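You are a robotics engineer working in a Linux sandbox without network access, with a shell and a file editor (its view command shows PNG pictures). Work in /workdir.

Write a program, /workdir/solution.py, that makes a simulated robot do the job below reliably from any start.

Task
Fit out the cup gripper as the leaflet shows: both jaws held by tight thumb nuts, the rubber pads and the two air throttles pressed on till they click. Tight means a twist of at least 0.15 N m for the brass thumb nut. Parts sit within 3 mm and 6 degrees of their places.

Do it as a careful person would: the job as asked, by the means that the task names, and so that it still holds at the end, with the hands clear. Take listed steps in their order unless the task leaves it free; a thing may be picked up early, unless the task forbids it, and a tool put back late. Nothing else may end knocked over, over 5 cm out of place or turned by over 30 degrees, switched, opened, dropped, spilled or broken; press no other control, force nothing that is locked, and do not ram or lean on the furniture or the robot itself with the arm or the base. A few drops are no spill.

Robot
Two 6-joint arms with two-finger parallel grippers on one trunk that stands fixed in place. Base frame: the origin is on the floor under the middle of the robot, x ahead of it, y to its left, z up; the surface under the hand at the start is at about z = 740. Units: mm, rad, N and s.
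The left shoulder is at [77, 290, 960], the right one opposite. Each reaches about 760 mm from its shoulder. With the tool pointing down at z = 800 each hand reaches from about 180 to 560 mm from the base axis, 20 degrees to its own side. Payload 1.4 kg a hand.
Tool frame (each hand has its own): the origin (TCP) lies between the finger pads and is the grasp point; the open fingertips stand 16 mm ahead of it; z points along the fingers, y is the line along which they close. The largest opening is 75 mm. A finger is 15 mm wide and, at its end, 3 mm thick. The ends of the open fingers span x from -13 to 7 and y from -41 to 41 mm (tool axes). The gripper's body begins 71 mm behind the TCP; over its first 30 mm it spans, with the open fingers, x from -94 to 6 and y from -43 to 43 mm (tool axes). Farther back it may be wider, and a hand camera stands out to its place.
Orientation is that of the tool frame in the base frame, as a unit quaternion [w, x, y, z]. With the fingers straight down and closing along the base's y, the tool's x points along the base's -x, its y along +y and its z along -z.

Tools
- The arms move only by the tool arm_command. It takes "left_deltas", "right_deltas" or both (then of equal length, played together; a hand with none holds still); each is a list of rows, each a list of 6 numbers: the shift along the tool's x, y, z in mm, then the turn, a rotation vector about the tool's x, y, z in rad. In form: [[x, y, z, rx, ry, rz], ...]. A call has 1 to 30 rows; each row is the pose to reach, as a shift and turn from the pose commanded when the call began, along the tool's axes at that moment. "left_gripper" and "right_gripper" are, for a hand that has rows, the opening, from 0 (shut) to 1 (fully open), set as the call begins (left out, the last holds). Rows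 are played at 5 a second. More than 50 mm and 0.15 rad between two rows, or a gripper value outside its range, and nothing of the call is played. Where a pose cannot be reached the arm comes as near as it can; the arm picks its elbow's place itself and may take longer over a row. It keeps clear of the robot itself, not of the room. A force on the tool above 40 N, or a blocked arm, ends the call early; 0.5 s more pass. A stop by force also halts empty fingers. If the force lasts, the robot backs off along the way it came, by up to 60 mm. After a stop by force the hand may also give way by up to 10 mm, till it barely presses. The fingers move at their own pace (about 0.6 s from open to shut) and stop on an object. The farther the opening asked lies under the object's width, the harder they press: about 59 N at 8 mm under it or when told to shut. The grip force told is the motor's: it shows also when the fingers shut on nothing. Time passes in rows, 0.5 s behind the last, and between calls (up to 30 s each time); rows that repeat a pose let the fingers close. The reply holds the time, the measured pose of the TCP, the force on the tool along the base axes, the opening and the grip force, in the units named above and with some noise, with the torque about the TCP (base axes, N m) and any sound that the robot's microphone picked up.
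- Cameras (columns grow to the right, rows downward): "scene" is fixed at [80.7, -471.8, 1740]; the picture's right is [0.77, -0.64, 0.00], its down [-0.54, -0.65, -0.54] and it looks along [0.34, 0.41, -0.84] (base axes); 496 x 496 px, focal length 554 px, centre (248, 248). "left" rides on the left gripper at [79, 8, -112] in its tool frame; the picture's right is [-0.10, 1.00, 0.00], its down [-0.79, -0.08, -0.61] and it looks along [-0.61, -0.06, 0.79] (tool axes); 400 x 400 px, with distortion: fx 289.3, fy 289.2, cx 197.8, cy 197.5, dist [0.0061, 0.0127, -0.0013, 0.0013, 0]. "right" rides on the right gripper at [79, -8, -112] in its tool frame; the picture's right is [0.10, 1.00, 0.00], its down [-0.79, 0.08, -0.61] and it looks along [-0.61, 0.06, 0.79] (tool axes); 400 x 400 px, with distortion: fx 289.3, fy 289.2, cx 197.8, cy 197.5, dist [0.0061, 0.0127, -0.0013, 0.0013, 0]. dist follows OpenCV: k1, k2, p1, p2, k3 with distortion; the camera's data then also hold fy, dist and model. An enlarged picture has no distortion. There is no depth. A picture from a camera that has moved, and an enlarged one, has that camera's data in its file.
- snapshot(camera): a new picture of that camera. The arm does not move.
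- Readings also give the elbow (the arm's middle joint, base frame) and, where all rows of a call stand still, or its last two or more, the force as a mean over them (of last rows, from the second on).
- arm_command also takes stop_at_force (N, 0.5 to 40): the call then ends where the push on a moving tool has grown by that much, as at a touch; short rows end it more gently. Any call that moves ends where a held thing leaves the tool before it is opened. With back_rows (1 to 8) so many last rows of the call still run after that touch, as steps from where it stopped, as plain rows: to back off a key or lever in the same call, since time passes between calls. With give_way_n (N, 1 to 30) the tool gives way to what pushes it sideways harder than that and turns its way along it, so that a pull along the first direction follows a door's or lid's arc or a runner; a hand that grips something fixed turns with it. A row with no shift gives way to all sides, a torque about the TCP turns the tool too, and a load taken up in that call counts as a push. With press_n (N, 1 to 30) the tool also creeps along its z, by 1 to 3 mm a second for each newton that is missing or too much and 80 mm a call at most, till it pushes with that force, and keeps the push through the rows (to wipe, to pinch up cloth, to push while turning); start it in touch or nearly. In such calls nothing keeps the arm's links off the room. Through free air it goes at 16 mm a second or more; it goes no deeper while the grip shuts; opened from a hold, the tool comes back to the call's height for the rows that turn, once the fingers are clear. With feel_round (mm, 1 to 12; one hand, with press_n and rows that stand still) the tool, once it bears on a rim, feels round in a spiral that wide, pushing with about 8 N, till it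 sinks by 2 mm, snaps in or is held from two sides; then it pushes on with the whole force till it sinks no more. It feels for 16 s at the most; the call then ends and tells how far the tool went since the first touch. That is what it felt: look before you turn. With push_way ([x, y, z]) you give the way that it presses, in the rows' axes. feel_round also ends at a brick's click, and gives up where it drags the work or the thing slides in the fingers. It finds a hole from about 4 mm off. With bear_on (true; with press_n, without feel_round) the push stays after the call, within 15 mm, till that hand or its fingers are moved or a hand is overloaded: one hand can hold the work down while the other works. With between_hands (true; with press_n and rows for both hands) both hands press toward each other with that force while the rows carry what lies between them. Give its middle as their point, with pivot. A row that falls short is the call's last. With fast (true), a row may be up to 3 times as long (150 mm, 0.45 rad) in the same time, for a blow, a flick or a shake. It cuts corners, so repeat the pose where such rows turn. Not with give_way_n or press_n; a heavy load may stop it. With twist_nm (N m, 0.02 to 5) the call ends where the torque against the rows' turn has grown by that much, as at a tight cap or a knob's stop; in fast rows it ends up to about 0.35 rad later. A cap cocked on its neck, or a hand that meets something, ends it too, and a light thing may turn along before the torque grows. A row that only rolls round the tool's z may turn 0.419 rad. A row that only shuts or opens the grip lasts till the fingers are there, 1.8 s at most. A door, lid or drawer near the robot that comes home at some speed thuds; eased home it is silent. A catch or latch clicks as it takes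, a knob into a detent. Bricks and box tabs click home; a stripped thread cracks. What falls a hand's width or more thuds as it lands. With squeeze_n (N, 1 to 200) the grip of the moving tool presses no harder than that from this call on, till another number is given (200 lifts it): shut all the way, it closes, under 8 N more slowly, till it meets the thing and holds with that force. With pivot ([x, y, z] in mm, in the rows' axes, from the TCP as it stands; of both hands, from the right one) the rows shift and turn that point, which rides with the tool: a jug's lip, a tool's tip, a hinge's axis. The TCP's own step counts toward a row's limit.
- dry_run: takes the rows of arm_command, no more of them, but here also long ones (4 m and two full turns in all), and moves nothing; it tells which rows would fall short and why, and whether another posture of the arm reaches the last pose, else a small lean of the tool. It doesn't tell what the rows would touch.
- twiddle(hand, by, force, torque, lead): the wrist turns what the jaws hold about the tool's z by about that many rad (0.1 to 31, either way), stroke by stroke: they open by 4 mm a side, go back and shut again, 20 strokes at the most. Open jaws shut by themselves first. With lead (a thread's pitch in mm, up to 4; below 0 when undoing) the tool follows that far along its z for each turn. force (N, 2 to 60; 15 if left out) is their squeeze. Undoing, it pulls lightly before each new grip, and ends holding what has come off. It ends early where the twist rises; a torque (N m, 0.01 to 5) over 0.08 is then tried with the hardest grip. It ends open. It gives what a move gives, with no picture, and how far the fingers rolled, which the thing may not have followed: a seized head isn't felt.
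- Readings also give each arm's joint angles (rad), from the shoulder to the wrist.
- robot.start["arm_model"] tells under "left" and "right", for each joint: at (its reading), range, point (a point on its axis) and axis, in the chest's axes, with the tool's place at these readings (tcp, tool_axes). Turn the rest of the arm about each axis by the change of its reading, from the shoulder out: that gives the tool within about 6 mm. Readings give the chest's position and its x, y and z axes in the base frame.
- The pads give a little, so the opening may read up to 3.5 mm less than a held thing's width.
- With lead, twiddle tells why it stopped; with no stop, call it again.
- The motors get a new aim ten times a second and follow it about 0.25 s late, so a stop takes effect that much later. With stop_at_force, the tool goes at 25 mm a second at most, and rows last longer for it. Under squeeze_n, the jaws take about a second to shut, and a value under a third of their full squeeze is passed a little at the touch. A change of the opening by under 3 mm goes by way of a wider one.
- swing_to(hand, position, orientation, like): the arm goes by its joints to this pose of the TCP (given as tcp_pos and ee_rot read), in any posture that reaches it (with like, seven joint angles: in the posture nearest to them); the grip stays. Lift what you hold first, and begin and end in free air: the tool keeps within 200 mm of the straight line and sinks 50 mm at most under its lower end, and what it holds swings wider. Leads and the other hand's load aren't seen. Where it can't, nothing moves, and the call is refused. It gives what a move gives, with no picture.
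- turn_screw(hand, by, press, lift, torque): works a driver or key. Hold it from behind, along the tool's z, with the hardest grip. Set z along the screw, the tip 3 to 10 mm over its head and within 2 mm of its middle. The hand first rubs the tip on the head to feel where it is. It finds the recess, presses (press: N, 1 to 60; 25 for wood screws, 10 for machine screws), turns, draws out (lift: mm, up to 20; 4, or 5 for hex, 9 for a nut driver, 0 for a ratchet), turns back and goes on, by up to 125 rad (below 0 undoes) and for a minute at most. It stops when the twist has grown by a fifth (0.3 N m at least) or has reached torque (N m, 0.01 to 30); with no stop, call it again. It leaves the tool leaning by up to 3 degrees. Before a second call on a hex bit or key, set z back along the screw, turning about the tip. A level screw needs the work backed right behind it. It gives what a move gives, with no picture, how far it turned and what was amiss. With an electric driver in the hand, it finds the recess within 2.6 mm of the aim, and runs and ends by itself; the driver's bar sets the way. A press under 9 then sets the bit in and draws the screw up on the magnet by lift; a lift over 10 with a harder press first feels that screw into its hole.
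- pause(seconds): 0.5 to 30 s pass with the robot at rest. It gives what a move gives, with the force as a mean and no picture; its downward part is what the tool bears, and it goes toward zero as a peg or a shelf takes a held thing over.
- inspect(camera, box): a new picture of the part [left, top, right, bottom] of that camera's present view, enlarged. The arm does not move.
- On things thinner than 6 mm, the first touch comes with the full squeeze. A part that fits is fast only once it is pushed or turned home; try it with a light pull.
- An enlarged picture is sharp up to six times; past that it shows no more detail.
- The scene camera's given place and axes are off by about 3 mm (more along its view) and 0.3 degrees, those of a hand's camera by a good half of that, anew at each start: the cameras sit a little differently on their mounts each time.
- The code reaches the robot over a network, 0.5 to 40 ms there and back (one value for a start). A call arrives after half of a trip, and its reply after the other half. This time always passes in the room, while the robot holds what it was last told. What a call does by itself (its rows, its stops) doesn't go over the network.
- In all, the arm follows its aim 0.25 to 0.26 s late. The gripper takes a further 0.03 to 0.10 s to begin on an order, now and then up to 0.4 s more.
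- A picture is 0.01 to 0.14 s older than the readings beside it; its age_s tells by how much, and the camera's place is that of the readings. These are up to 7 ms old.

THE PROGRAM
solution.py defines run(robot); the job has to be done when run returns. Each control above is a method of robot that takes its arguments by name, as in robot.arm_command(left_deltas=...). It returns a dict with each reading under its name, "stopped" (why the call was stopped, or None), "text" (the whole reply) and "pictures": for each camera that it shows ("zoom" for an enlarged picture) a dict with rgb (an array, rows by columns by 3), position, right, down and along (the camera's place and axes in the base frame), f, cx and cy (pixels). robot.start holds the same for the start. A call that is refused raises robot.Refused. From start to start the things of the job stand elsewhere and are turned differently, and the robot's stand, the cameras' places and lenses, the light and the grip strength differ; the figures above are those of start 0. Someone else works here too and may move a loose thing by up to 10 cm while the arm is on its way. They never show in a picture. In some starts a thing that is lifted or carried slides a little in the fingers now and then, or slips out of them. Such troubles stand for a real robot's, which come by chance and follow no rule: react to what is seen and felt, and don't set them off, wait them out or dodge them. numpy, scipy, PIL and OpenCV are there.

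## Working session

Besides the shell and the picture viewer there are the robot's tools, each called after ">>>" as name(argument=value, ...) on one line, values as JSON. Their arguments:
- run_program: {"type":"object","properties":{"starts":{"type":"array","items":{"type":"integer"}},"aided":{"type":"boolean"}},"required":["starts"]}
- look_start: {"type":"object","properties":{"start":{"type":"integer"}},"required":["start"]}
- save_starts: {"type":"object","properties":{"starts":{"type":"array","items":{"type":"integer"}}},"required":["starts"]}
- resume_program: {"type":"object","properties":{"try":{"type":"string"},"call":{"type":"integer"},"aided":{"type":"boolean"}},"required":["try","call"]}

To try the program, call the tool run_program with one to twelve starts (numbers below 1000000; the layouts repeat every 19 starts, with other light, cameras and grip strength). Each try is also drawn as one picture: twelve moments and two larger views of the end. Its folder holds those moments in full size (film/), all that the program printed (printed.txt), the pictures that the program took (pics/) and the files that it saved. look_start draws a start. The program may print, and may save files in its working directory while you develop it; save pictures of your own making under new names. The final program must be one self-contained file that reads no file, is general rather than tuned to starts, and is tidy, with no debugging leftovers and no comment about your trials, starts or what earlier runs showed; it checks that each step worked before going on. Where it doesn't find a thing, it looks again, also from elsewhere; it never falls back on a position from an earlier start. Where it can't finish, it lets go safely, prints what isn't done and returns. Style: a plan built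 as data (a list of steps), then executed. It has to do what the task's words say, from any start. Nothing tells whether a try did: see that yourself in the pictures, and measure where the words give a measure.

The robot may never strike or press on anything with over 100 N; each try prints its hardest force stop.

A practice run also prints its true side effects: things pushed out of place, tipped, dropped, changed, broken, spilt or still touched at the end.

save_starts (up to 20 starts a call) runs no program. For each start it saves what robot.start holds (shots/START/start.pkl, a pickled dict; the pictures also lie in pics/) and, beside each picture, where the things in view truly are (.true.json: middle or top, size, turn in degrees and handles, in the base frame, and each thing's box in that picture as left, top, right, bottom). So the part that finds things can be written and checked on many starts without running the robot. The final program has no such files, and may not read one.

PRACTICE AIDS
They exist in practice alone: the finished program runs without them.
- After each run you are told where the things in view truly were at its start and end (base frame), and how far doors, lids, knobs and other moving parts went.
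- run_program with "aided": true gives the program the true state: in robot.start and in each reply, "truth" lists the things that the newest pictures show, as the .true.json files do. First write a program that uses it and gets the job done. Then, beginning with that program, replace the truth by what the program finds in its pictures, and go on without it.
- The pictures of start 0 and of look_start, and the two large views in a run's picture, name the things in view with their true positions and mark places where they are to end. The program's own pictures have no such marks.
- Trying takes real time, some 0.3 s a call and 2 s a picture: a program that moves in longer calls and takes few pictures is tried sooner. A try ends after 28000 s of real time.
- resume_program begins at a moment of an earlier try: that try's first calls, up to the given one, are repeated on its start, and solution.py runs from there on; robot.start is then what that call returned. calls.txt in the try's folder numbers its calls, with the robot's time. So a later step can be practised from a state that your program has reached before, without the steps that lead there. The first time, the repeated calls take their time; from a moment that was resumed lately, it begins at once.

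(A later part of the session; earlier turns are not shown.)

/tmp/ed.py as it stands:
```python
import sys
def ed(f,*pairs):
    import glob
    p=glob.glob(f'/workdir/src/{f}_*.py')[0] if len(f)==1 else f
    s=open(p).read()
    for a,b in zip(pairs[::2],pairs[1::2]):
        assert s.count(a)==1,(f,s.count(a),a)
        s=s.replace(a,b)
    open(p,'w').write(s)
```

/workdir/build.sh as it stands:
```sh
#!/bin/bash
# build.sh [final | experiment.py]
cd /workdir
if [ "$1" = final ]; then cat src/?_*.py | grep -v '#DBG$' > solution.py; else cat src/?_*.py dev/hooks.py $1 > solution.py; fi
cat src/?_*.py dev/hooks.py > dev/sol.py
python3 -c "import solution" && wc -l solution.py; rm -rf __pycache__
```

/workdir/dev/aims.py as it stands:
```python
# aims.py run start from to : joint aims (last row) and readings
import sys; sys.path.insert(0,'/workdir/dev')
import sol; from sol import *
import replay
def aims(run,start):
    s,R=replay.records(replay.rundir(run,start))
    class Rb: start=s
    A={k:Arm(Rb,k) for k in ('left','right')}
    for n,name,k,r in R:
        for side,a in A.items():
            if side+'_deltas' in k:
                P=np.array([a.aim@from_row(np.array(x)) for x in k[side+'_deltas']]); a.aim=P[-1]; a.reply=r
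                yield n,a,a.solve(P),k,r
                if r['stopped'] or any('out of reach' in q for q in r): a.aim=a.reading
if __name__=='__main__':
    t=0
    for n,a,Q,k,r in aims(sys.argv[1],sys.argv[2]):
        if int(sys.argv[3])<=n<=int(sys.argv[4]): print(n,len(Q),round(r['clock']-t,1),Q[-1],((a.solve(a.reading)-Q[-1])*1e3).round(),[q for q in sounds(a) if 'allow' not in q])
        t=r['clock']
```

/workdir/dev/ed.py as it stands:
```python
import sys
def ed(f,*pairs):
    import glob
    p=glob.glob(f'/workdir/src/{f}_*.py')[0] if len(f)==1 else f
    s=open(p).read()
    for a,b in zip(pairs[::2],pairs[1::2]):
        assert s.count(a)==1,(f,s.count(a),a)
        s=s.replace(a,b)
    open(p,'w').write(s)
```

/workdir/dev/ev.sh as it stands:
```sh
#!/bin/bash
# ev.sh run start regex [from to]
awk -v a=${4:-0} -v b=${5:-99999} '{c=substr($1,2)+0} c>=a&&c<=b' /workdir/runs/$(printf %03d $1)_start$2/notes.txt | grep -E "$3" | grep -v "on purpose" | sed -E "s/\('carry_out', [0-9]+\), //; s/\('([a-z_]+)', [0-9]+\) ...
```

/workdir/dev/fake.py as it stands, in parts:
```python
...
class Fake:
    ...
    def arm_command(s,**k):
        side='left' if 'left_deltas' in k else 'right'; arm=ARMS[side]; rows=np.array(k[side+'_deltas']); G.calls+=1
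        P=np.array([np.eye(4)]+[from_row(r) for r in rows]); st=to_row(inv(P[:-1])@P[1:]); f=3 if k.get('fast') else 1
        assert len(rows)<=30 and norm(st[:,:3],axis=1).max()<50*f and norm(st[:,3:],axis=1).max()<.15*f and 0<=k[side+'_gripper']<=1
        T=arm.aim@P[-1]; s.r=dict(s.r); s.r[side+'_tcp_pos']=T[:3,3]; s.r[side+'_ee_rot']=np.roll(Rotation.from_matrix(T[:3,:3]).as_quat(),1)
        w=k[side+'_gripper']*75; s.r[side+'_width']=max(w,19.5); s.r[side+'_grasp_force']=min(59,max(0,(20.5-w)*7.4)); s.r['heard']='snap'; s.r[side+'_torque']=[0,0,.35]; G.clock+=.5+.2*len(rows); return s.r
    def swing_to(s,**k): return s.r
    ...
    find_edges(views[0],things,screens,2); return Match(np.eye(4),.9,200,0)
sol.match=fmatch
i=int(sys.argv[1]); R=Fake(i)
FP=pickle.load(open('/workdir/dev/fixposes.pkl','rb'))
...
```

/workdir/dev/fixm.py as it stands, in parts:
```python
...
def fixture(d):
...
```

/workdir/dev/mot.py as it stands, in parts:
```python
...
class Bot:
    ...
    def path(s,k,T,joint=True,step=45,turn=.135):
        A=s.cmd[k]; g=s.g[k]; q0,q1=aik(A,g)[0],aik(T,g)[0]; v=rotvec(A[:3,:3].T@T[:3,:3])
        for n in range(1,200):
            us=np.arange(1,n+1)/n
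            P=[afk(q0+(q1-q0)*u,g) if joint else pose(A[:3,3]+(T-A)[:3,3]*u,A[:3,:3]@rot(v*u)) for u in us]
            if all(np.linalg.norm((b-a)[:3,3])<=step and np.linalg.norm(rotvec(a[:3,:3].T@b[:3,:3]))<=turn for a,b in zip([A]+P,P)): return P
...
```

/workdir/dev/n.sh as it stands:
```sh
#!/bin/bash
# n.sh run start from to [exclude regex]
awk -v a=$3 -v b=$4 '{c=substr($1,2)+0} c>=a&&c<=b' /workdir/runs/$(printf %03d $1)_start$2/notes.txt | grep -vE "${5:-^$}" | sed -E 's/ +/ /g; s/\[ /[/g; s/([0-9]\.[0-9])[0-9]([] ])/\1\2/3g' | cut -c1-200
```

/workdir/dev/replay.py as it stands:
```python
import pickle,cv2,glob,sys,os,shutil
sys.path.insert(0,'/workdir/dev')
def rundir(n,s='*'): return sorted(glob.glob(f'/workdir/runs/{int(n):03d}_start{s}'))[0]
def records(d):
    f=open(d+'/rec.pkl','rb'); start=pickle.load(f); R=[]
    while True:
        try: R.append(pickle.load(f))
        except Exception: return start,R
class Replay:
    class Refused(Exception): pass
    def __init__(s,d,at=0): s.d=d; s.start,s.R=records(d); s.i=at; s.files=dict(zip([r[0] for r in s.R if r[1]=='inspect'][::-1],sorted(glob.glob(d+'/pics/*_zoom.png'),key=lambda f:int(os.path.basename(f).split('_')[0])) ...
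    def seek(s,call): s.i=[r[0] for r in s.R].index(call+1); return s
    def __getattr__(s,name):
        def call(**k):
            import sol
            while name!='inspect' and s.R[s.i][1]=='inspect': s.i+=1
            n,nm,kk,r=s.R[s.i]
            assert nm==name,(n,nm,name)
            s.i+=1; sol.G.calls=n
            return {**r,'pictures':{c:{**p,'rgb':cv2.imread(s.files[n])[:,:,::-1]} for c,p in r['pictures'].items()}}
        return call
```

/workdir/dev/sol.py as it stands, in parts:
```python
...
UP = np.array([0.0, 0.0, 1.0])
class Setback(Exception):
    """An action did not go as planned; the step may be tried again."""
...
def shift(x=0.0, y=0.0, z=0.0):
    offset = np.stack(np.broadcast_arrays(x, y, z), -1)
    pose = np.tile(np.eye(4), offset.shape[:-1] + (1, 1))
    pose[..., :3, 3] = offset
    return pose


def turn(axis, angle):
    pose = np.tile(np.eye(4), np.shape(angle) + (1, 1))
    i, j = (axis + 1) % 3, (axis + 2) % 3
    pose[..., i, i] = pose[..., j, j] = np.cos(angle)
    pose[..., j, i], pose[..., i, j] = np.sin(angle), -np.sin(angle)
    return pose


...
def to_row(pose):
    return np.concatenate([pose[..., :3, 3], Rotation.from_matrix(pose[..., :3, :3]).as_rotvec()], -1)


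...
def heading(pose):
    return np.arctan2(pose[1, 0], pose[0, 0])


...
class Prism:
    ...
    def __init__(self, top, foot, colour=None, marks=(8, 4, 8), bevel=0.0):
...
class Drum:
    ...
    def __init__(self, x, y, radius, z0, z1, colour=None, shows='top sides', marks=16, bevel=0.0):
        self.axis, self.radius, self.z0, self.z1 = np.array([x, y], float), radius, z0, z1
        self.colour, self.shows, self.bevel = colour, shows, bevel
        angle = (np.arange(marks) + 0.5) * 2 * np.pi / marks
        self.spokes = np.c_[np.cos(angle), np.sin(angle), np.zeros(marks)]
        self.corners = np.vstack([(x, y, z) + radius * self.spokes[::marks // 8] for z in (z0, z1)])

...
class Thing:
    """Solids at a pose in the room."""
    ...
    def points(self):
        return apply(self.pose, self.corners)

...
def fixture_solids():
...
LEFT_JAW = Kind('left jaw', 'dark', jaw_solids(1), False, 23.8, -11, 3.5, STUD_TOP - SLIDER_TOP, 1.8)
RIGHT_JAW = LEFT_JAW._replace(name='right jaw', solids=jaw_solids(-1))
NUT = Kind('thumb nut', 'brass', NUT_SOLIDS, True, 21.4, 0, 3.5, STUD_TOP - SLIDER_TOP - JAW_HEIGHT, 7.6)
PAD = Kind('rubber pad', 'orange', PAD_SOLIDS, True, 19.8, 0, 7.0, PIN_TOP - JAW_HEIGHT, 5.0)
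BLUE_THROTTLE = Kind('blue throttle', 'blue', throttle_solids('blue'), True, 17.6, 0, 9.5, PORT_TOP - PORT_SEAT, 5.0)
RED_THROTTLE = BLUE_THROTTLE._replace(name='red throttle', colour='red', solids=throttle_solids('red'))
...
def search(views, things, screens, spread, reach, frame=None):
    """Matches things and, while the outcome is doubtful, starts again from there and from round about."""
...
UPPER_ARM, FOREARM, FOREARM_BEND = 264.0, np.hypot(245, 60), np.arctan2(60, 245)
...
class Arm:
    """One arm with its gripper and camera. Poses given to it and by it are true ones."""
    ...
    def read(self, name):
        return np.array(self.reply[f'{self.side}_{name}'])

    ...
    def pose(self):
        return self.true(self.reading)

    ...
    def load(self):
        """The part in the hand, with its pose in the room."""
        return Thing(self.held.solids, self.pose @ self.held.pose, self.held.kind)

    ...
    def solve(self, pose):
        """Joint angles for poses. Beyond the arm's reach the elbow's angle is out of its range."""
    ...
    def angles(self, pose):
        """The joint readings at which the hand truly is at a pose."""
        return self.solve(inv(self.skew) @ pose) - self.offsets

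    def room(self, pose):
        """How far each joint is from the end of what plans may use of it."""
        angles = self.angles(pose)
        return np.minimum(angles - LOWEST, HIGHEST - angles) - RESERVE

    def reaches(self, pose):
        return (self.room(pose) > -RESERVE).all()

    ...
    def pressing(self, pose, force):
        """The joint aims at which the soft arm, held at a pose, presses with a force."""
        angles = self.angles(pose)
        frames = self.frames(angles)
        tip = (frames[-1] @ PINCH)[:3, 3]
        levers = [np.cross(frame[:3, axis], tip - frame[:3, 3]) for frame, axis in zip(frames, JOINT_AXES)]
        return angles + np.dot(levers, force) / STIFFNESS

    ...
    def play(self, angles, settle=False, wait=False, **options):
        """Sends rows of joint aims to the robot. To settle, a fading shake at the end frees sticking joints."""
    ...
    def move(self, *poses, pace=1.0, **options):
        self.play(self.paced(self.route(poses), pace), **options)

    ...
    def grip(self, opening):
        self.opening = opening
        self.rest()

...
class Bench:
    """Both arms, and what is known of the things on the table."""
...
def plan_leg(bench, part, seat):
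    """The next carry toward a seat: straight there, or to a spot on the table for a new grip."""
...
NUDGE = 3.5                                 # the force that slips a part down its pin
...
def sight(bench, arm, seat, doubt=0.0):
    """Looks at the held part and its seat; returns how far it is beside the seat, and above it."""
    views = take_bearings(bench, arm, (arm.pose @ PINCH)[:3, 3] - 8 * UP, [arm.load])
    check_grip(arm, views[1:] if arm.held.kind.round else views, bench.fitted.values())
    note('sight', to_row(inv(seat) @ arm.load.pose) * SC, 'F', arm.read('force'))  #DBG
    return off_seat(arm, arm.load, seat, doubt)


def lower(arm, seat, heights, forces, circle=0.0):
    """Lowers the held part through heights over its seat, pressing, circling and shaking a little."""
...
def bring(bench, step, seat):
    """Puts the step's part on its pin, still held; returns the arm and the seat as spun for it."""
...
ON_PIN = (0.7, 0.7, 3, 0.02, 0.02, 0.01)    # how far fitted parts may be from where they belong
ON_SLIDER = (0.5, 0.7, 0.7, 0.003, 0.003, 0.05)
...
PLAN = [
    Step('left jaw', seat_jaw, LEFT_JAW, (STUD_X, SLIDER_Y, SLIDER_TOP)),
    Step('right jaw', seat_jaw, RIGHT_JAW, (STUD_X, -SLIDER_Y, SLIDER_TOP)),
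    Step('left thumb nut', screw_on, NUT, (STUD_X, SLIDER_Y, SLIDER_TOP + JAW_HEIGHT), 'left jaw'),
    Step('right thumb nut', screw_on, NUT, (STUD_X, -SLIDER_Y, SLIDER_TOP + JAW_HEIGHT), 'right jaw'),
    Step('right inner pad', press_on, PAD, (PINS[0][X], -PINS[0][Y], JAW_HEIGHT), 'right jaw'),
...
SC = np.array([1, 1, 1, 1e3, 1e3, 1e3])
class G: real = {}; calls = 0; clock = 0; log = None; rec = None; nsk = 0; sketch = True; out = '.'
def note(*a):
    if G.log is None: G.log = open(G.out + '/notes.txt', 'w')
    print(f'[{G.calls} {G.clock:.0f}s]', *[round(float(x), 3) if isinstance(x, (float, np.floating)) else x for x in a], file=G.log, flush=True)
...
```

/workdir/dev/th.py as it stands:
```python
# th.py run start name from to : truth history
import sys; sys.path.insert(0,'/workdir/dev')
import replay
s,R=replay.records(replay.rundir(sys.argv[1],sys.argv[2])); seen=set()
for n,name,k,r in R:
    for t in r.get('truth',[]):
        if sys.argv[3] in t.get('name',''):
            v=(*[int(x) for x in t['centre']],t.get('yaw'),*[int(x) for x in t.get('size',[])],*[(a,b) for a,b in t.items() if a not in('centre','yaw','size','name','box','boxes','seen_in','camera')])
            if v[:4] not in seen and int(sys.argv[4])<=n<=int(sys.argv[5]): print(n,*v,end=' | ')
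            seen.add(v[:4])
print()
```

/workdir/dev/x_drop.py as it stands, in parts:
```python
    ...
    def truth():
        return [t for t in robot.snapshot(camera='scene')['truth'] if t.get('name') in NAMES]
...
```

```bash
cd /workdir && dev/n.sh 27 50 452 475; python3 dev/aims.py 27 50 458 468; python3 dev/th.py 27 50 'pad' 450 480; python3 - <<'E'
import sys; sys.path.insert(0,'/workdir/dev')
import replay
s,R=replay.records(replay.rundir('27','50'))
for n,name,k,r in R:
    if 460<=n<=468: print(n,name,r.get('heard'),r.get('clock'),r.get('left_force'),r.get('right_force'),r.get('left_width'),r.get('right_width'), r.get('left_tcp_pos'), r.get('right_tcp_pos'))
E
```

```text
[453 685s] gripped 17.8 58.1
[455 686s] held 0.156 0.75 [2.33 0.0 3.6 4.2 -5.2 -2.5]
[458 691s] bearings 0.85 1194 [0.63 -0.7 0.5] [-2.6 5.4 0.9]
[458 691s] held 0.667 0.656 [-0.01 -0.01 -0.0 -0.0 0.3 0.0]
[458 691s] sight [0.56 0.76 33.8 2.6 -11.5 -2.2] F [0.2 0.4 0.6]
[461 695s] bearings 0.82 1092 [0.48 1.2 0.4] [1.7 2.6 1.9]
[461 695s] held 0.74 0.75 [-0. -0.0 -0.0 -0.0 0.2 0.0]
[461 695s] sight [-0.26 -0.73 23.1 1.2 -3.5 -1.3] F [-0.9 1.4 0.4]
[462 700s] lower 3.0 3.5 [-0.4 -0.41 3.2 -0.69 0.7 -3.7] F [1.7 -0.4 1.3]
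[464 700s] bearings 0.76 851 [-0.76 0.0 -0.7] [1.5 4.2 2.9]
[464 700s] held 0.719 0.708 [-0.01 0.02 -0.0 0.0 -0.5 -0.0]
[464 700s] sight [0.35 -0.18 3.9 -0.6 -4.3 -6.6] F [1.7 -0.4 1.3]
[465 703s] HEARD snap
[465 703s] lower 0 6.5 [0.16 -0.72 -1.8 -6.5 -3.3 -8.9] F [3.4 -2.6 4.6]
[466 705s] HEARD pop
[466 705s] lower 0 0.0 [2.05 0.24 2.4 1.8 -8.4 -6.1] F [0.6 -0.4 -0.8]
[470 708s] bearings 0.83 1230 [1.01 0.4 0.4 ] [-4.2 -9.3 -3.5]
[470 708s] seated [0.16 -0.22 0.7 1.9 3.0 -0.4]
[470 708s] CHECKPOINT begin blue throttle
459 11 3.9 [-0.47  0.3   2.1  -0.07  0.08 -0.03] [ 1. -3.  0.  3.  2.  2.] []
462 18 4.9 [-0.47  0.36  2.14 -0.09  0.08 -0.03] [  0. -21. -15. -51.  -0.   3.] []
465 5 3.6 [-0.47  0.39  2.16 -0.05  0.08 -0.03] [   3.  -32.  -21. -112.   -7.    5.] ['heard']
466 6 1.7 [-0.47  0.35  2.13 -0.15  0.08 -0.03] [ 2. -3. -2. -4. -3.  8.] ['heard']
467 1 1.0 [-0.47  0.35  2.13 -0.15  0.08 -0.03] [ 1. -2. -6. 11. -2.  3.] []
468 6 1.7 [-0.47  0.28  2.07 -0.02  0.08 -0.03] [ 2.  0.  9. -5. -2.  1.] []
453 708 430 756 33.0 20 20 25 ('tilt', 0) ('foot_top_z', [743.0, 768.0]) | 454 707 430 777 33.0 20 20 25 ('tilt', 0) ('foot_top_z', [764.0, 790.0]) | 456 473 110 867 1.0 20 20 25 ('tilt', 1) ('foot_top_z', [854.0, 880.0]) | 459 472 109 857 1.0 20 20 25 ('tilt', 1) ('foot_top_z', [844.0, 869.0]) | 462 473 109 838 1.0 20 20 25 ('tilt', 1) ('foot_top_z', [825.0, 850.0]) | 465 473 109 833 1.0 20 20 25 ('tilt', 0) ('foot_top_z', [820.0, 845.0]) | 466 474 109 835 1.0 20 20 25 ('tilt', 0) ('foot_top_z', [823.0, 848.0]) | 467 473 109 834 1.0 20 20 25 ('tilt', 0) ('foot_top_z', [821.0, 846.0]) | 
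460 inspect None None None None None None None None
461 inspect None None None None None None None None
462 arm_command None 699.5 [1.7, -0.4, 1.3] [-0.4, 0.5, -0.5] 17.8 39.7 [467.8, 105.6, 856.5] [290.1, -440.3, 962.4]
463 inspect None None None None None None None None
464 inspect None None None None None None None None
465 arm_command snap 703.1 [3.4, -2.6, 4.6] [-0.3, 1.1, -0.4] 17.8 39.7 [467.5, 105.3, 850.6] [290.1, -440.3, 962.4]
466 arm_command pop 704.8 [0.6, -0.4, -0.8] [-0.7, -0.6, 0.8] 17.8 39.7 [469.4, 105.4, 854.9] [290.1, -440.2, 962.4]
467 arm_command None 705.8 [0.5, -0.9, 0.1] [0.2, -0.4, 0.2] 38.2 39.7 [467.8, 105.9, 853.9] [290.1, -440.2, 962.4]
468 arm_command None 707.5 [-0.2, -0.5, -0.3] [-0.4, -1.0, -0.3] 38.2 39.7 [466.5, 107.5, 882.5] [290.1, -440.2, 962.4]
```

```bash
cd /workdir && cat dev/mc.py; dev/ev.sh 27 45 'leg|SETBACK|CHECK' 480 700; ls shots | wc -l; nproc
```

```text
# mc.py kind attitude n seed
import sys; sys.path.insert(0,'/workdir/dev')
import sol,util,time
from sol import *
G.log=open('/dev/null','w'); G.out='/tmp'; G.sketch=False
FP=pickle.load(open('/workdir/dev/fixposes.pkl','rb'))
names={'left gripper jaw':LEFT_JAW,'right gripper jaw':RIGHT_JAW,'brass thumb nut':NUT,'rubber grip pad':PAD,'blue air throttle':BLUE_THROTTLE,'red air throttle':RED_THROTTLE}
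rng=np.random.default_rng(int(sys.argv[4]) if len(sys.argv)>4 else 0)
def rest(p,x,y,R):
    p.pose=R@shift(*-p.middle); p.pose=shift(x,y,740-p.points[:,2].min())@p.pose
def scene(pat):
    i=int(rng.choice(sorted(FP)))
    class R: start=pickle.load(open(f'/workdir/shots/{i}/start.pkl','rb'))
    b=Bench(R,PLAN); b.fixture=Thing(fixture_solids(),shift(*FP[i][:2,3],740))
    for t in util.truth(i):
        k=names[t['name']]; p=Thing(k.solids,None,k); rest(p,*t['centre'][:2],turn(Z,0 if k.round else np.radians(t['yaw']+90))); b.loose.append(p)
    S=[s for s in PLAN if re.search(pat,s.name)]; st=S[rng.integers(len(S))]
    for s in PLAN:
        seat=(b.fitted[s.jaw] if s.kind is PAD else b.fixture).pose@shift(*s.place); p=next(p for p in b.loose if p.kind is s.kind)
        if s is st: return i,b,p,seat
        b.loose.remove(p); p.pose=seat; b.fitted[s.name]=p
for n in range(int(sys.argv[3])):
    i,b,p,seat=scene(sys.argv[1]); c0=p.centre; oth=b.built+[o for o in b.loose if o is not p]
    while True:
        c=c0+(seat[:3,3]-c0)*rng.uniform(0,.8)+rng.normal(size=3)*50
        R=turn(Z,rng.uniform(-np.pi,np.pi))@turn(X,dict(up=0,side=np.pi/2*rng.choice([1,-1]),down=np.pi)[sys.argv[2]])
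        if sys.argv[2]=='down' and not p.kind.round: R=R@turn(Y,-.12)
        rest(p,c[0],c[1],R)
        if min(o.distance(p.points).min() for o in oth)>1 and c[0]>260: break
    log=[]; t0=time.time(); head=f'{i} {p.kind.name[:9]} {c[:2].round()} rel{(c-b.fixture.pose[:3,3])[:2].round()} yaw {heading(p.pose):.1f}'
    for k in range(6):
        try: leg=plan_leg(b,p,seat)
        except Setback as e: log.append('DEAD'); break
        if leg.final: log.append('ok'); break
        h0,h1=leg.start@leg.grip,leg.end@leg.grip; l=lean(leg.end); p.pose=leg.end
        log.append(f'{leg.arm.side[0]}{leg.cost:.0f} w{leg.width:.0f} x{(leg.grip@PINCH)[0,3]:.0f} t{np.arccos(-h0[2,2]):.1f}/{np.arccos(-h1[2,2]):.1f} b{h0[2,1]:.1f}/{h1[2,1]:.1f} L{l:.2f} h{p.centre[2]-740:.0f} |')
        flat=leg.end@inv(tipped(p,leg.end[2,:3])); c=p.centre
        if l<(.5 if p.kind.round else 1.35): rest(p,c[0],c[1],turn(Z,heading(flat)))
        elif p.kind.round: rest(p,c[0],c[1],turn(Z,np.arctan2(leg.end[1,2],leg.end[0,2]))@turn(Y,np.pi/2))
        else: rest(p,c[0],c[1],turn(Z,heading(leg.end))@turn(X,np.pi/2*np.sign(leg.end[2,1]+1e-9)))
    print(head,*log,f'{time.time()-t0:.0f}s',flush=True)
[534 827s] SETBACK the thumb nut does not get tight [screw_on tighten]
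[538 831s] CHECKPOINT begin right thumb nut
[548 843s] leg rubber pad [1.07 0.7 ] 0.69 right tilt 0.4 at [0. 0. 15] 19 from [488 -60 819 ] 0.54 0.0 to [488 -60 819 ] 0.54 0.0 True
[563 866s] leg rubber pad [1.03 0.67] 0.66 right tilt 0.4 at [0. 0. 15] 19 from [488 -60 819 ] 0.54 0.0 to [488 -60 819 ] 0.54 0.0 True
[574 883s] SETBACK the cup gripper does not show as it should [screw_on run_down straddle take_bearings]
[578 890s] CHECKPOINT begin right thumb nut
[588 903s] CHECKPOINT near
[610 926s] CHECKPOINT begin right inner pad
[616 932s] leg rubber pad [2.82 15] 2.82 left tilt 0.6 at [0. 0. 16] 19 from [547 211 740 ] -0.18 0.02 to [539 -62 819] -0.66 0.00 True
[643 969s] CHECKPOINT begin right outer pad
[647 973s] leg rubber pad [3.26 234] 3.25 left tilt 0.66 at [0. 0. 16] 19 from [678 273 740] -0.08 0.01 to [488 -60 819] -0.66 0.00 True
[674 1010s] CHECKPOINT begin left inner pad
[678 1014s] leg rubber pad [1.93 137] 1.92 left tilt 0.5 at [0. 0. 15] 19 from [471 306 740] 0.11 0.02 to [538 22 819] -0.50 0.00 True
20
2
```

```bash
cd /workdir && dev/ev.sh 27 45 'leg|SETBACK|CHECK|sight|lower|bearings' 730 800;  python3 dev/aims.py 27 45 745 775; dev/ev.sh 27 45 'calib' | tail -1; grep calib runs/027_start45/notes.txt | tail -1
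```

```text
[733 1088s] leg blue throttle [285 14 294 16] 14 right tilt 0.95 at [0. 0. 18] 17 from [732 -287 740] -0.03 0.00 to [654 15 802 ] 1.06 0.0 True
[743 1104s] bearings 0.7 508 [4.09 1.65 2.59] [2.15 1.25 3.18]
[743 1104s] sight [-5.78 0.24 27 -12 -1.48 -0.46] F [2.5 0.9 0.9]
[746 1110s] bearings 0.71 553 [6.44 4.48 5.93] [6. -13 -1.21]
[746 1110s] sight [-7.31 2.98 17 -0.02 -0.09 4.01] F [7.6 2.7 -0.2]
[749 1116s] bearings 0.69 502 [0.69 -2.48 0.58] [0.52 -0.06 -2.27]
[749 1116s] sight [-2.29 2.16 25 -14 -14 0.35] F [4.9 1.4 0.3]
[750 1122s] lower 3.0 3.5 [-12 6.18 -5.89 18 39 -9.06] F [4.2 1.8 -0.2]
[752 1122s] bearings 0.58 574 [-1.32 2.51 -2.05] [-3.55 3.53 5.21]
[752 1122s] sight [-14 3.82 -3.89 16 34 -14] F [4.2 1.8 -0.2]
[755 1128s] bearings 0.71 671 [-5.45 -4.54 -3.77] [-0.27 8.3 -1.27]
[755 1128s] sight [-19 7.68 17 23 51 -13 ] F [-1.1 -0.6 -0.7]
[758 1133s] bearings 0.5 547 [7.41 2.36 4.81] [25 -9.18 -4.16]
[758 1133s] sight [-7.36 3.9 19 -10 11 5.25] F [6.1 2.4 -0.4]
[761 1140s] bearings 0.57 564 [-0.52 1.32 0.67] [-18 -4.04 5.71]
[761 1140s] sight [-5.13 1.94 13 10 -16 -3.39] F [4. 0.5 -1.1]
[762 1147s] lower 3.0 3.5 [-4.75 -0.27 9.07 -7.21 -14 2.84] F [4.7 0.9 1.9]
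[764 1147s] bearings 0.69 531 [-1.39 -0.43 -1.52] [-5.11 4.55 -0.72]
[764 1147s] sight [-3.65 -1.29 10 -8.73 -20 3.55] F [4.7 0.9 1.9]
[765 1154s] lower 3.0 3.5 [-12 6.48 -1.19 22 31 -4.4 ] F [-8.3 -3. 3.4]
[767 1154s] bearings 0.58 592 [0.38 -0.42 2.73] [3.53 -7.07 1.67]
[767 1154s] sight [-10 7.96 -3.64 52 -8.98 -18] F [-8.3 -3. 3.4]
[770 1160s] bearings 0.68 680 [-5.28 -3.57 -6.41] [-6.29 15 -5.01]
[770 1160s] sight [-17 10 21 32 49 -1.83] F [-2. -1.2 -1.7]
[773 1169s] bearings 0.65 579 [3.82 3.04 0.34] [0.83 -0.44 2.04]
[773 1169s] sight [-7.75 3.52 14 5.45 2.87 -0.08] F [-2.9 -1.6 -0.8]
[776 1174s] bearings 0.67 566 [0.2 -1.4 1.7] [0.93 -5.84 -2.48]
[776 1174s] sight [-5.37 3.77 14 5.33 4.29 1.62] F [-2.5 -1.2 0.1]
[777 1179s] lower 3.0 3.5 [-2.4 -1.55 10 -12 -10 -1.81] F [-4.2 0. 2.5]
[779 1179s] bearings 0.68 528 [0.12 0.21 -0.23] [-2.28 3.23 -1.39]
[779 1179s] sight [-2.93 -1.49 10 -12 -10 -1.41] F [-4.2 0. 2.5]
[780 1185s] lower 3.0 3.5 [-2.84 0.1 9.12 -10 -5.84 -3.09] F [-3. -1.6 2.4]
[782 1185s] bearings 0.64 534 [-1.03 0.52 -1.56] [-1.06 3.13 2.34]
[782 1185s] sight [-2.74 -1.1 10 -12 -7.79 -5.3 ] F [-3. -1.6 2.4]
[783 1192s] lower 3.0 3.5 [-2.8 -0.25 11 -9.85 -7.25 -1.74] F [-5.7 -2.9 5. ]
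[785 1192s] bearings 0.69 526 [-1.28 1.11 0.97] [-0.66 -2.64 2.64]
[785 1192s] sight [-3.18 -1.83 10 -6.55 -6.77 -4.66] F [-5.7 -2.9 5. ]
[788 1197s] bearings 0.73 539 [-0.41 -2.19 -1.27] [3.22 4.61 -3.41]
[788 1197s] sight [-9.11 2.7 21 -3.72 5.28 3.13] F [-6.4 -2.8 -0.2]
[788 1197s] SETBACK the blue throttle has slid too far in the fingers [press_on bring line_up]
[798 1214s] CHECKPOINT begin blue throttle
747 11 5.8 [ 0.36  1.3   0.5   0.58  0.53 -0.4 ] [ -3.  -4. -14.   8.  -0.  -3.] []
750 19 5.9 [ 0.36  1.35  0.5   0.6   0.52 -0.4 ] [ -1. -25.   9.  -8.   5.  -2.] []
753 8 6.1 [ 0.35  1.21  0.63  0.59  0.52 -0.4 ] [-2. 19. -9. 18. -0. -1.] []
756 16 5.4 [ 0.36  1.31  0.5   0.59  0.54 -0.4 ] [-4. -4. -6.  6.  5. -6.] []
759 12 7.0 [ 0.35  1.31  0.5   0.56  0.55 -0.38] [ -1.  16. -17.   8.   3.  -3.] []
762 13 7.0 [ 0.36  1.36  0.5   0.6   0.52 -0.4 ] [ -7. -23. -20. -39.  28.  -4.] []
765 17 6.6 [ 0.36  1.36  0.5   0.61  0.51 -0.4 ] [ -4. -24.  -7.   3.  17.  -1.] []
768 8 6.8 [ 0.35  1.21  0.62  0.6   0.53 -0.4 ] [ -1.  19. -14.  16.   1.  -0.] []
771 16 8.9 [ 0.36  1.31  0.5   0.58  0.54 -0.4 ] [-2.  1.  9. 11.  3. -3.] []
774 11 4.4 [ 0.36  1.31  0.5   0.58  0.54 -0.4 ] [-3.  7. -9. 12.  2. -2.] []
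[45 44s] calib [21 1.91 -2.7 -24 11 -10] [17 1.09 -8.97 -70 13 -48] [577 -19 740 0. 0. 0.02] [0.69 1.53 1. 1.35 0.75 0.54]
[45 44s] calib [ 21.22   1.91  -2.7  -24.91  11.25 -10.64] [ 17.29   1.09  -8.97 -70.2   13.58 -48.14] [577.15 -19.42 740.     0.     0.     0.02] [0.69 1.53 1.   1.35 0.75 0.54]
```

```bash
cd /workdir && cat > dev/reach.py <<'E'
import sys; sys.path.insert(0,'/workdir/dev')
import sol,util,time
from sol import *
G.log=open('/dev/null','w'); G.out='/tmp'; G.sketch=False
FP=pickle.load(open('/workdir/dev/fixposes.pkl','rb'))
names={'left gripper jaw':LEFT_JAW,'right gripper jaw':RIGHT_JAW,'brass thumb nut':NUT,'rubber grip pad':PAD,'blue air throttle':BLUE_THROTTLE,'red air throttle':RED_THROTTLE}
def rest(p,x,y,R):
    p.pose=R@shift(*-p.middle); p.pose=shift(x,y,740-p.points[:,2].min())@p.pose
def rr(e): return np.sqrt(UPPER_ARM**2+FOREARM**2+2*UPPER_ARM*FOREARM*np.cos(e-FOREARM_BEND))
def mm(arm,T): return rr(.5)-rr(arm.angles(T)[2])
for i in sorted(FP):
    class R: start=pickle.load(open(f'/workdir/shots/{i}/start.pkl','rb'))
    b=Bench(R,PLAN); b.fixture=Thing(fixture_solids(),shift(*FP[i][:2,3],740)@turn(Z,heading(FP[i])))
    for t in util.truth(i):
        k=names[t['name']]; p=Thing(k.solids,None,k); rest(p,*t['centre'][:2],turn(Z,0 if k.round else np.radians(t['yaw']+90))); b.loose.append(p)
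    out=[f'{i} {FP[i][:2,3].round()}']
    for s in PLAN:
        seat=(b.fitted[s.jaw] if s.kind is PAD else b.fixture).pose@shift(*s.place); p=min((p for p in b.loose if p.kind is s.kind),key=lambda p:norm(p.centre-b.fixture.centre))
        if re.search(sys.argv[1],s.name):
          for k in range(4):
            try: leg=plan_leg(b,p,seat)
            except Setback: out.append('DEAD'); break
            out.append(f'{leg.arm.side[0]}{leg.cost:.0f} t{np.arccos(-leg.grip[2,2]):.2f} {mm(leg.arm,leg.start@leg.grip):.0f}/{mm(leg.arm,leg.end@leg.grip):.0f}')
            if leg.final: break
            p.pose=leg.end
          out.append('|')
        b.loose.remove(p); p.pose=seat; b.fitted[s.name]=p
    print(*out,flush=True)
E
./build.sh && time python3 dev/reach.py throttle
```

```text
1765 solution.py
0 [561.  12.] r8 t0.30 44/165 l5 t0.70 80/20 | r5 t0.75 80/20 |
1 [558.  66.] r7 t0.20 99/157 l4 t0.60 123/18 | r8 t0.83 42/17 |
3 [614.  25.] r13 t0.20 103/140 l9 t0.87 115/13 | r20 t1.00 8/20 |
4 [555. 121.] r8 t0.60 28/155 l3 t0.60 96/32 | r7 t0.30 47/118 l4 t0.60 129/17 |
5 [559.  15.] r8 t0.20 88/140 l5 t0.70 80/23 | r5 t0.75 154/20 |
6 [560.  18.] r11 t0.66 24/212 l5 t0.70 50/23 | r6 t0.75 32/18 |
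8 [561.  21.] r9 t0.50 44/203 l5 t0.70 184/23 | r6 t0.75 154/17 |
9 [554. -25.] r9 t0.00 121/171 l5 t0.75 141/21 | r4 t0.66 76/21 |Traceback (most recent call last):
  File "/workdir/dev/reach.py", line 18, in <module>
    seat=(b.fitted[s.jaw] if s.kind is PAD else b.fixture).pose@shift(*s.place); p=min((p for p in b.loose if p.kind is s.kind),key=lambda p:norm(p.centre-b.fixture.centre))
                                                                                   ~~~^^^^^^^^^^^^^^^^^^^^^^^^^^^^^^^^^^^^^^^^^^^^^^^^^^^^^^^^^^^^^^^^^^^^^^^^^^^^^^^^^^^^^^^
ValueError: min() iterable argument is empty

real	0m16.283s
user	0m19.620s
sys	0m1.283s
```

```bash
cd /workdir && python3 - <<'E'
import sys; sys.path.insert(0,'dev')
from ed import ed
ed('a',"import itertools\n","import itertools\nimport re\n")
ed('d',"""    def __init__(self, robot, side):
        self.robot, self.side, self.reply = robot, side, robot.start
""","""    def __init__(self, robot, side, sounds):
        self.robot, self.side, self.reply = robot, side, robot.start
        self.sounds = sounds                # each snap and pop of the present part; both arms share the list
""",
"""        self.clicked = False                # whether the part last handled was heard to click on
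""","",
"""    def listen(self, reply):
        sounds = str(reply.get('heard', ''))
        if sounds: note('HEARD', sounds)  #DBG
        if 'snap' in sounds or 'pop' in sounds:
            self.clicked = sounds.rfind('snap') > sounds.rfind('pop')
""","""    @property
    def clicked(self):
        return self.sounds[-1:] == ['snap']

    def listen(self, reply):
        if reply.get('heard'): note('HEARD', reply['heard'])  #DBG
        self.sounds += re.findall('snap|pop', str(reply.get('heard', '')))
""",
"""        cost = np.exp(-room.clip(0) / 0.15) @ (1, 1, 4, 1, 1, 1) + 0.3 * (angles[..., 4:] ** 2).sum(-1)
""","""        tightness = np.exp(-room.clip(0) / 0.15)
        cost = tightness @ (1, 1, 4, 1, 1, 1) + 12 * tightness[..., 2] ** 3 + 0.3 * (angles[..., 4:] ** 2).sum(-1)
""",
"""            self.adrift = False
        self.skew""","""            self.listen(self.reply)
            self.adrift = False
        self.skew""")
ed('e',"""        self.plan = plan
        self.arms = [Arm(robot, 'left'), Arm(robot, 'right')]
""","""        self.plan, self.sounds = plan, []
        self.arms = [Arm(robot, side, self.sounds) for side in ('left', 'right')]
""")
ed('f',"""    sight(bench, arm, seat)
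    if not arm.reaches(seat @ inv(arm.held.pose)):
        raise Setback(f'the {arm.held.kind.name} has slid too far in the fingers')
    for _ in range(2):
        arm.move(seat @ shift(z=arm.held.kind.entry + 6) @ inv(arm.held.pose), pace=0.25, settle=True)
        if sight(bench, arm, seat)[0] < 2:
            break
""","""    for moves in range(3):
        beside, _ = sight(bench, arm, seat)
        if not arm.reaches(seat @ inv(arm.held.pose)):
            arm.snags.append(arm.solve(arm.aim))
            raise Setback(f'the place of the {arm.held.kind.name} is out of reach with this grip')
        if moves == 2 or (moves and beside < 2):
            return
        arm.move(seat @ shift(z=arm.held.kind.entry + 6) @ inv(arm.held.pose), pace=0.25, settle=True)
""",
'''def leave(bench, arm, seat, force, spread, tolerance):
    """Stops pressing with that force, lets go of the part, and checks that it sits on its seat."""
    lower(arm, seat, 0, np.linspace(force - 1, 0, int(force)))
''','''def leave(bench, arm, seat, spread, tolerance):
    """Lets go of the part and checks that it sits on its seat."""
''',
"""    bench.fitted[step.name] = leave(bench, *bring(bench, step, seat), NUDGE, ON_SLIDER, 2.0)
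""","""    arm, seat = bring(bench, step, seat)
    lower(arm, seat, 0, np.linspace(NUDGE - 1, 0, 3))
    bench.fitted[step.name] = leave(bench, arm, seat, ON_SLIDER, 2.0)
""",
"""    bench.fitted[step.name] = leave(bench, arm, seat, force, ON_PIN, 3.0 if arm.clicked else 1.2)
    bench.fast.append(bench.fitted[step.name])
""","""    arm.play([arm.pressing(arm.pose, -less * UP) for less in np.linspace(force - 1, LAST_PUSH, int(force))])
    note('eased', to_row(inv(seat) @ arm.load.pose) * SC, 'F', arm.read('force'))  #DBG
    part = leave(bench, arm, seat, ON_PIN, 3.0 if arm.clicked else 1.2)
    if arm.sounds and not arm.clicked:
        raise Setback(f'the {step.kind.name} has come off its click again')
    bench.fitted[step.name] = part
    bench.fast.append(part)
""",
"""LONGEST_LEAD = 100.0 ""","""LAST_PUSH = 1.2                             # kept till the fingers open, lest the arm's rebound lift the part
LONGEST_LEAD = 100.0 """)
ed('g',"""    for arm in bench.arms:
        arm.clicked &= step.name in bench.fitted
""","""    if step.name not in bench.fitted:
        bench.sounds.clear()
""")
E
grep -n "Arm(" dev/*.py | grep -v sol.py | cut -c1-140; cat runs/02[5-7]*/notes.txt | grep HEARD | sed 's/.*HEARD//' | sort | uniq -c; for d in runs/02[4-7]*; do echo -n "$(grep -c 'HEARD.*snap' $d/notes.txt) "; done
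```

```text
dev/aims.py:8:    A={k:Arm(Rb,k) for k in ('left','right')}
      1  pop
     99  snap
     48  thud
0 0 0 0 0 0 0 0 0 3 4 2 3 4 4 4 3 6 6 6 6 6 6 6 6 6 6 6 6 
```

```bash
cd /workdir && sed -i 's/Arm(Rb,k)/Arm(Rb,k,[])/' dev/aims.py && python3 - <<'E'
import sys; sys.path.insert(0,'dev')
from ed import ed
ed('dev/fake.py',"sol.match=fmatch\n","sol.match=fmatch; sol.TIGHT=-1; sol.comes_away=(lambda f:lambda a:f(a) and False)(sol.comes_away)\n",
"s.r['heard']='snap'","s.r['heard']='snap'*(arm.held is not None and arm.held.kind.round and arm.held.kind is not NUT and len(rows)==5)")
E
./build.sh && time python3 dev/fake.py 5; grep -c . /tmp/notes.txt; grep -E "SETBACK|Error" /tmp/notes.txt | head; python3 dev/reach.py 'throttle|nut' 2>&1 | head -8
```

```text
1778 solution.py
begin left jaw 37; begin right jaw 62; begin left thumb nut 92; near 264; begin right thumb nut 272; near 444; begin right inner pad 452; begin right outer pad 479; begin left inner pad 503; begin left outer pad 527; begin blue throttle 551; begin red throttle 603; end 631; The cup gripper is fitted out.
ok 371 calls 639 s 128 pictures
300
0 [561.  12.] r9 t0.79 240/11 | r6 t0.66 223/12 | r9 t0.30 44/165 l5 t0.70 80/20 | r6 t0.75 80/20 |
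1 [558.  66.] l6 t0.66 20/11 | l6 t0.66 36/11 | r7 t0.20 99/118 l4 t0.66 108/30 | r8 t0.83 42/17 |
3 [614.  25.] l10 t0.87 21/16 | r10 t0.83 210/18 | r14 t0.20 103/140 l10 t0.87 115/13 | r24 t1.00 8/20 |
4 [555. 121.] l4 t0.50 91/20 | l5 t0.60 161/19 | r8 t0.60 28/155 l3 t0.60 96/32 | r8 t0.30 47/118 l4 t0.60 129/17 |
5 [559.  15.] l7 t0.75 38/12 | r6 t0.66 249/11 | r8 t0.20 88/140 l5 t0.70 80/23 | r6 t0.75 154/20 |
6 [560.  18.] r9 t0.79 193/23 | r6 t0.66 216/23 | r11 t0.66 24/212 l5 t0.70 50/23 | r6 t0.79 42/28 |
8 [561.  21.] r9 t0.75 239/12 | r6 t0.66 181/22 | r9 t0.50 44/203 l5 t0.70 184/23 | r6 t0.75 154/17 |
9 [554. -25.] r8 t0.70 89/16 | r5 t0.60 192/18 | r9 t0.00 121/171 l5 t0.75 141/21 | r4 t0.66 76/21 |/workdir/dev/sol.py:1505: RuntimeWarning: divide by zero encountered in scalar divide
  force, most = NUDGE, min(16.0, LONGEST_LEAD / give)

real	0m9.657s
user	0m10.309s
sys	0m0.436s
```

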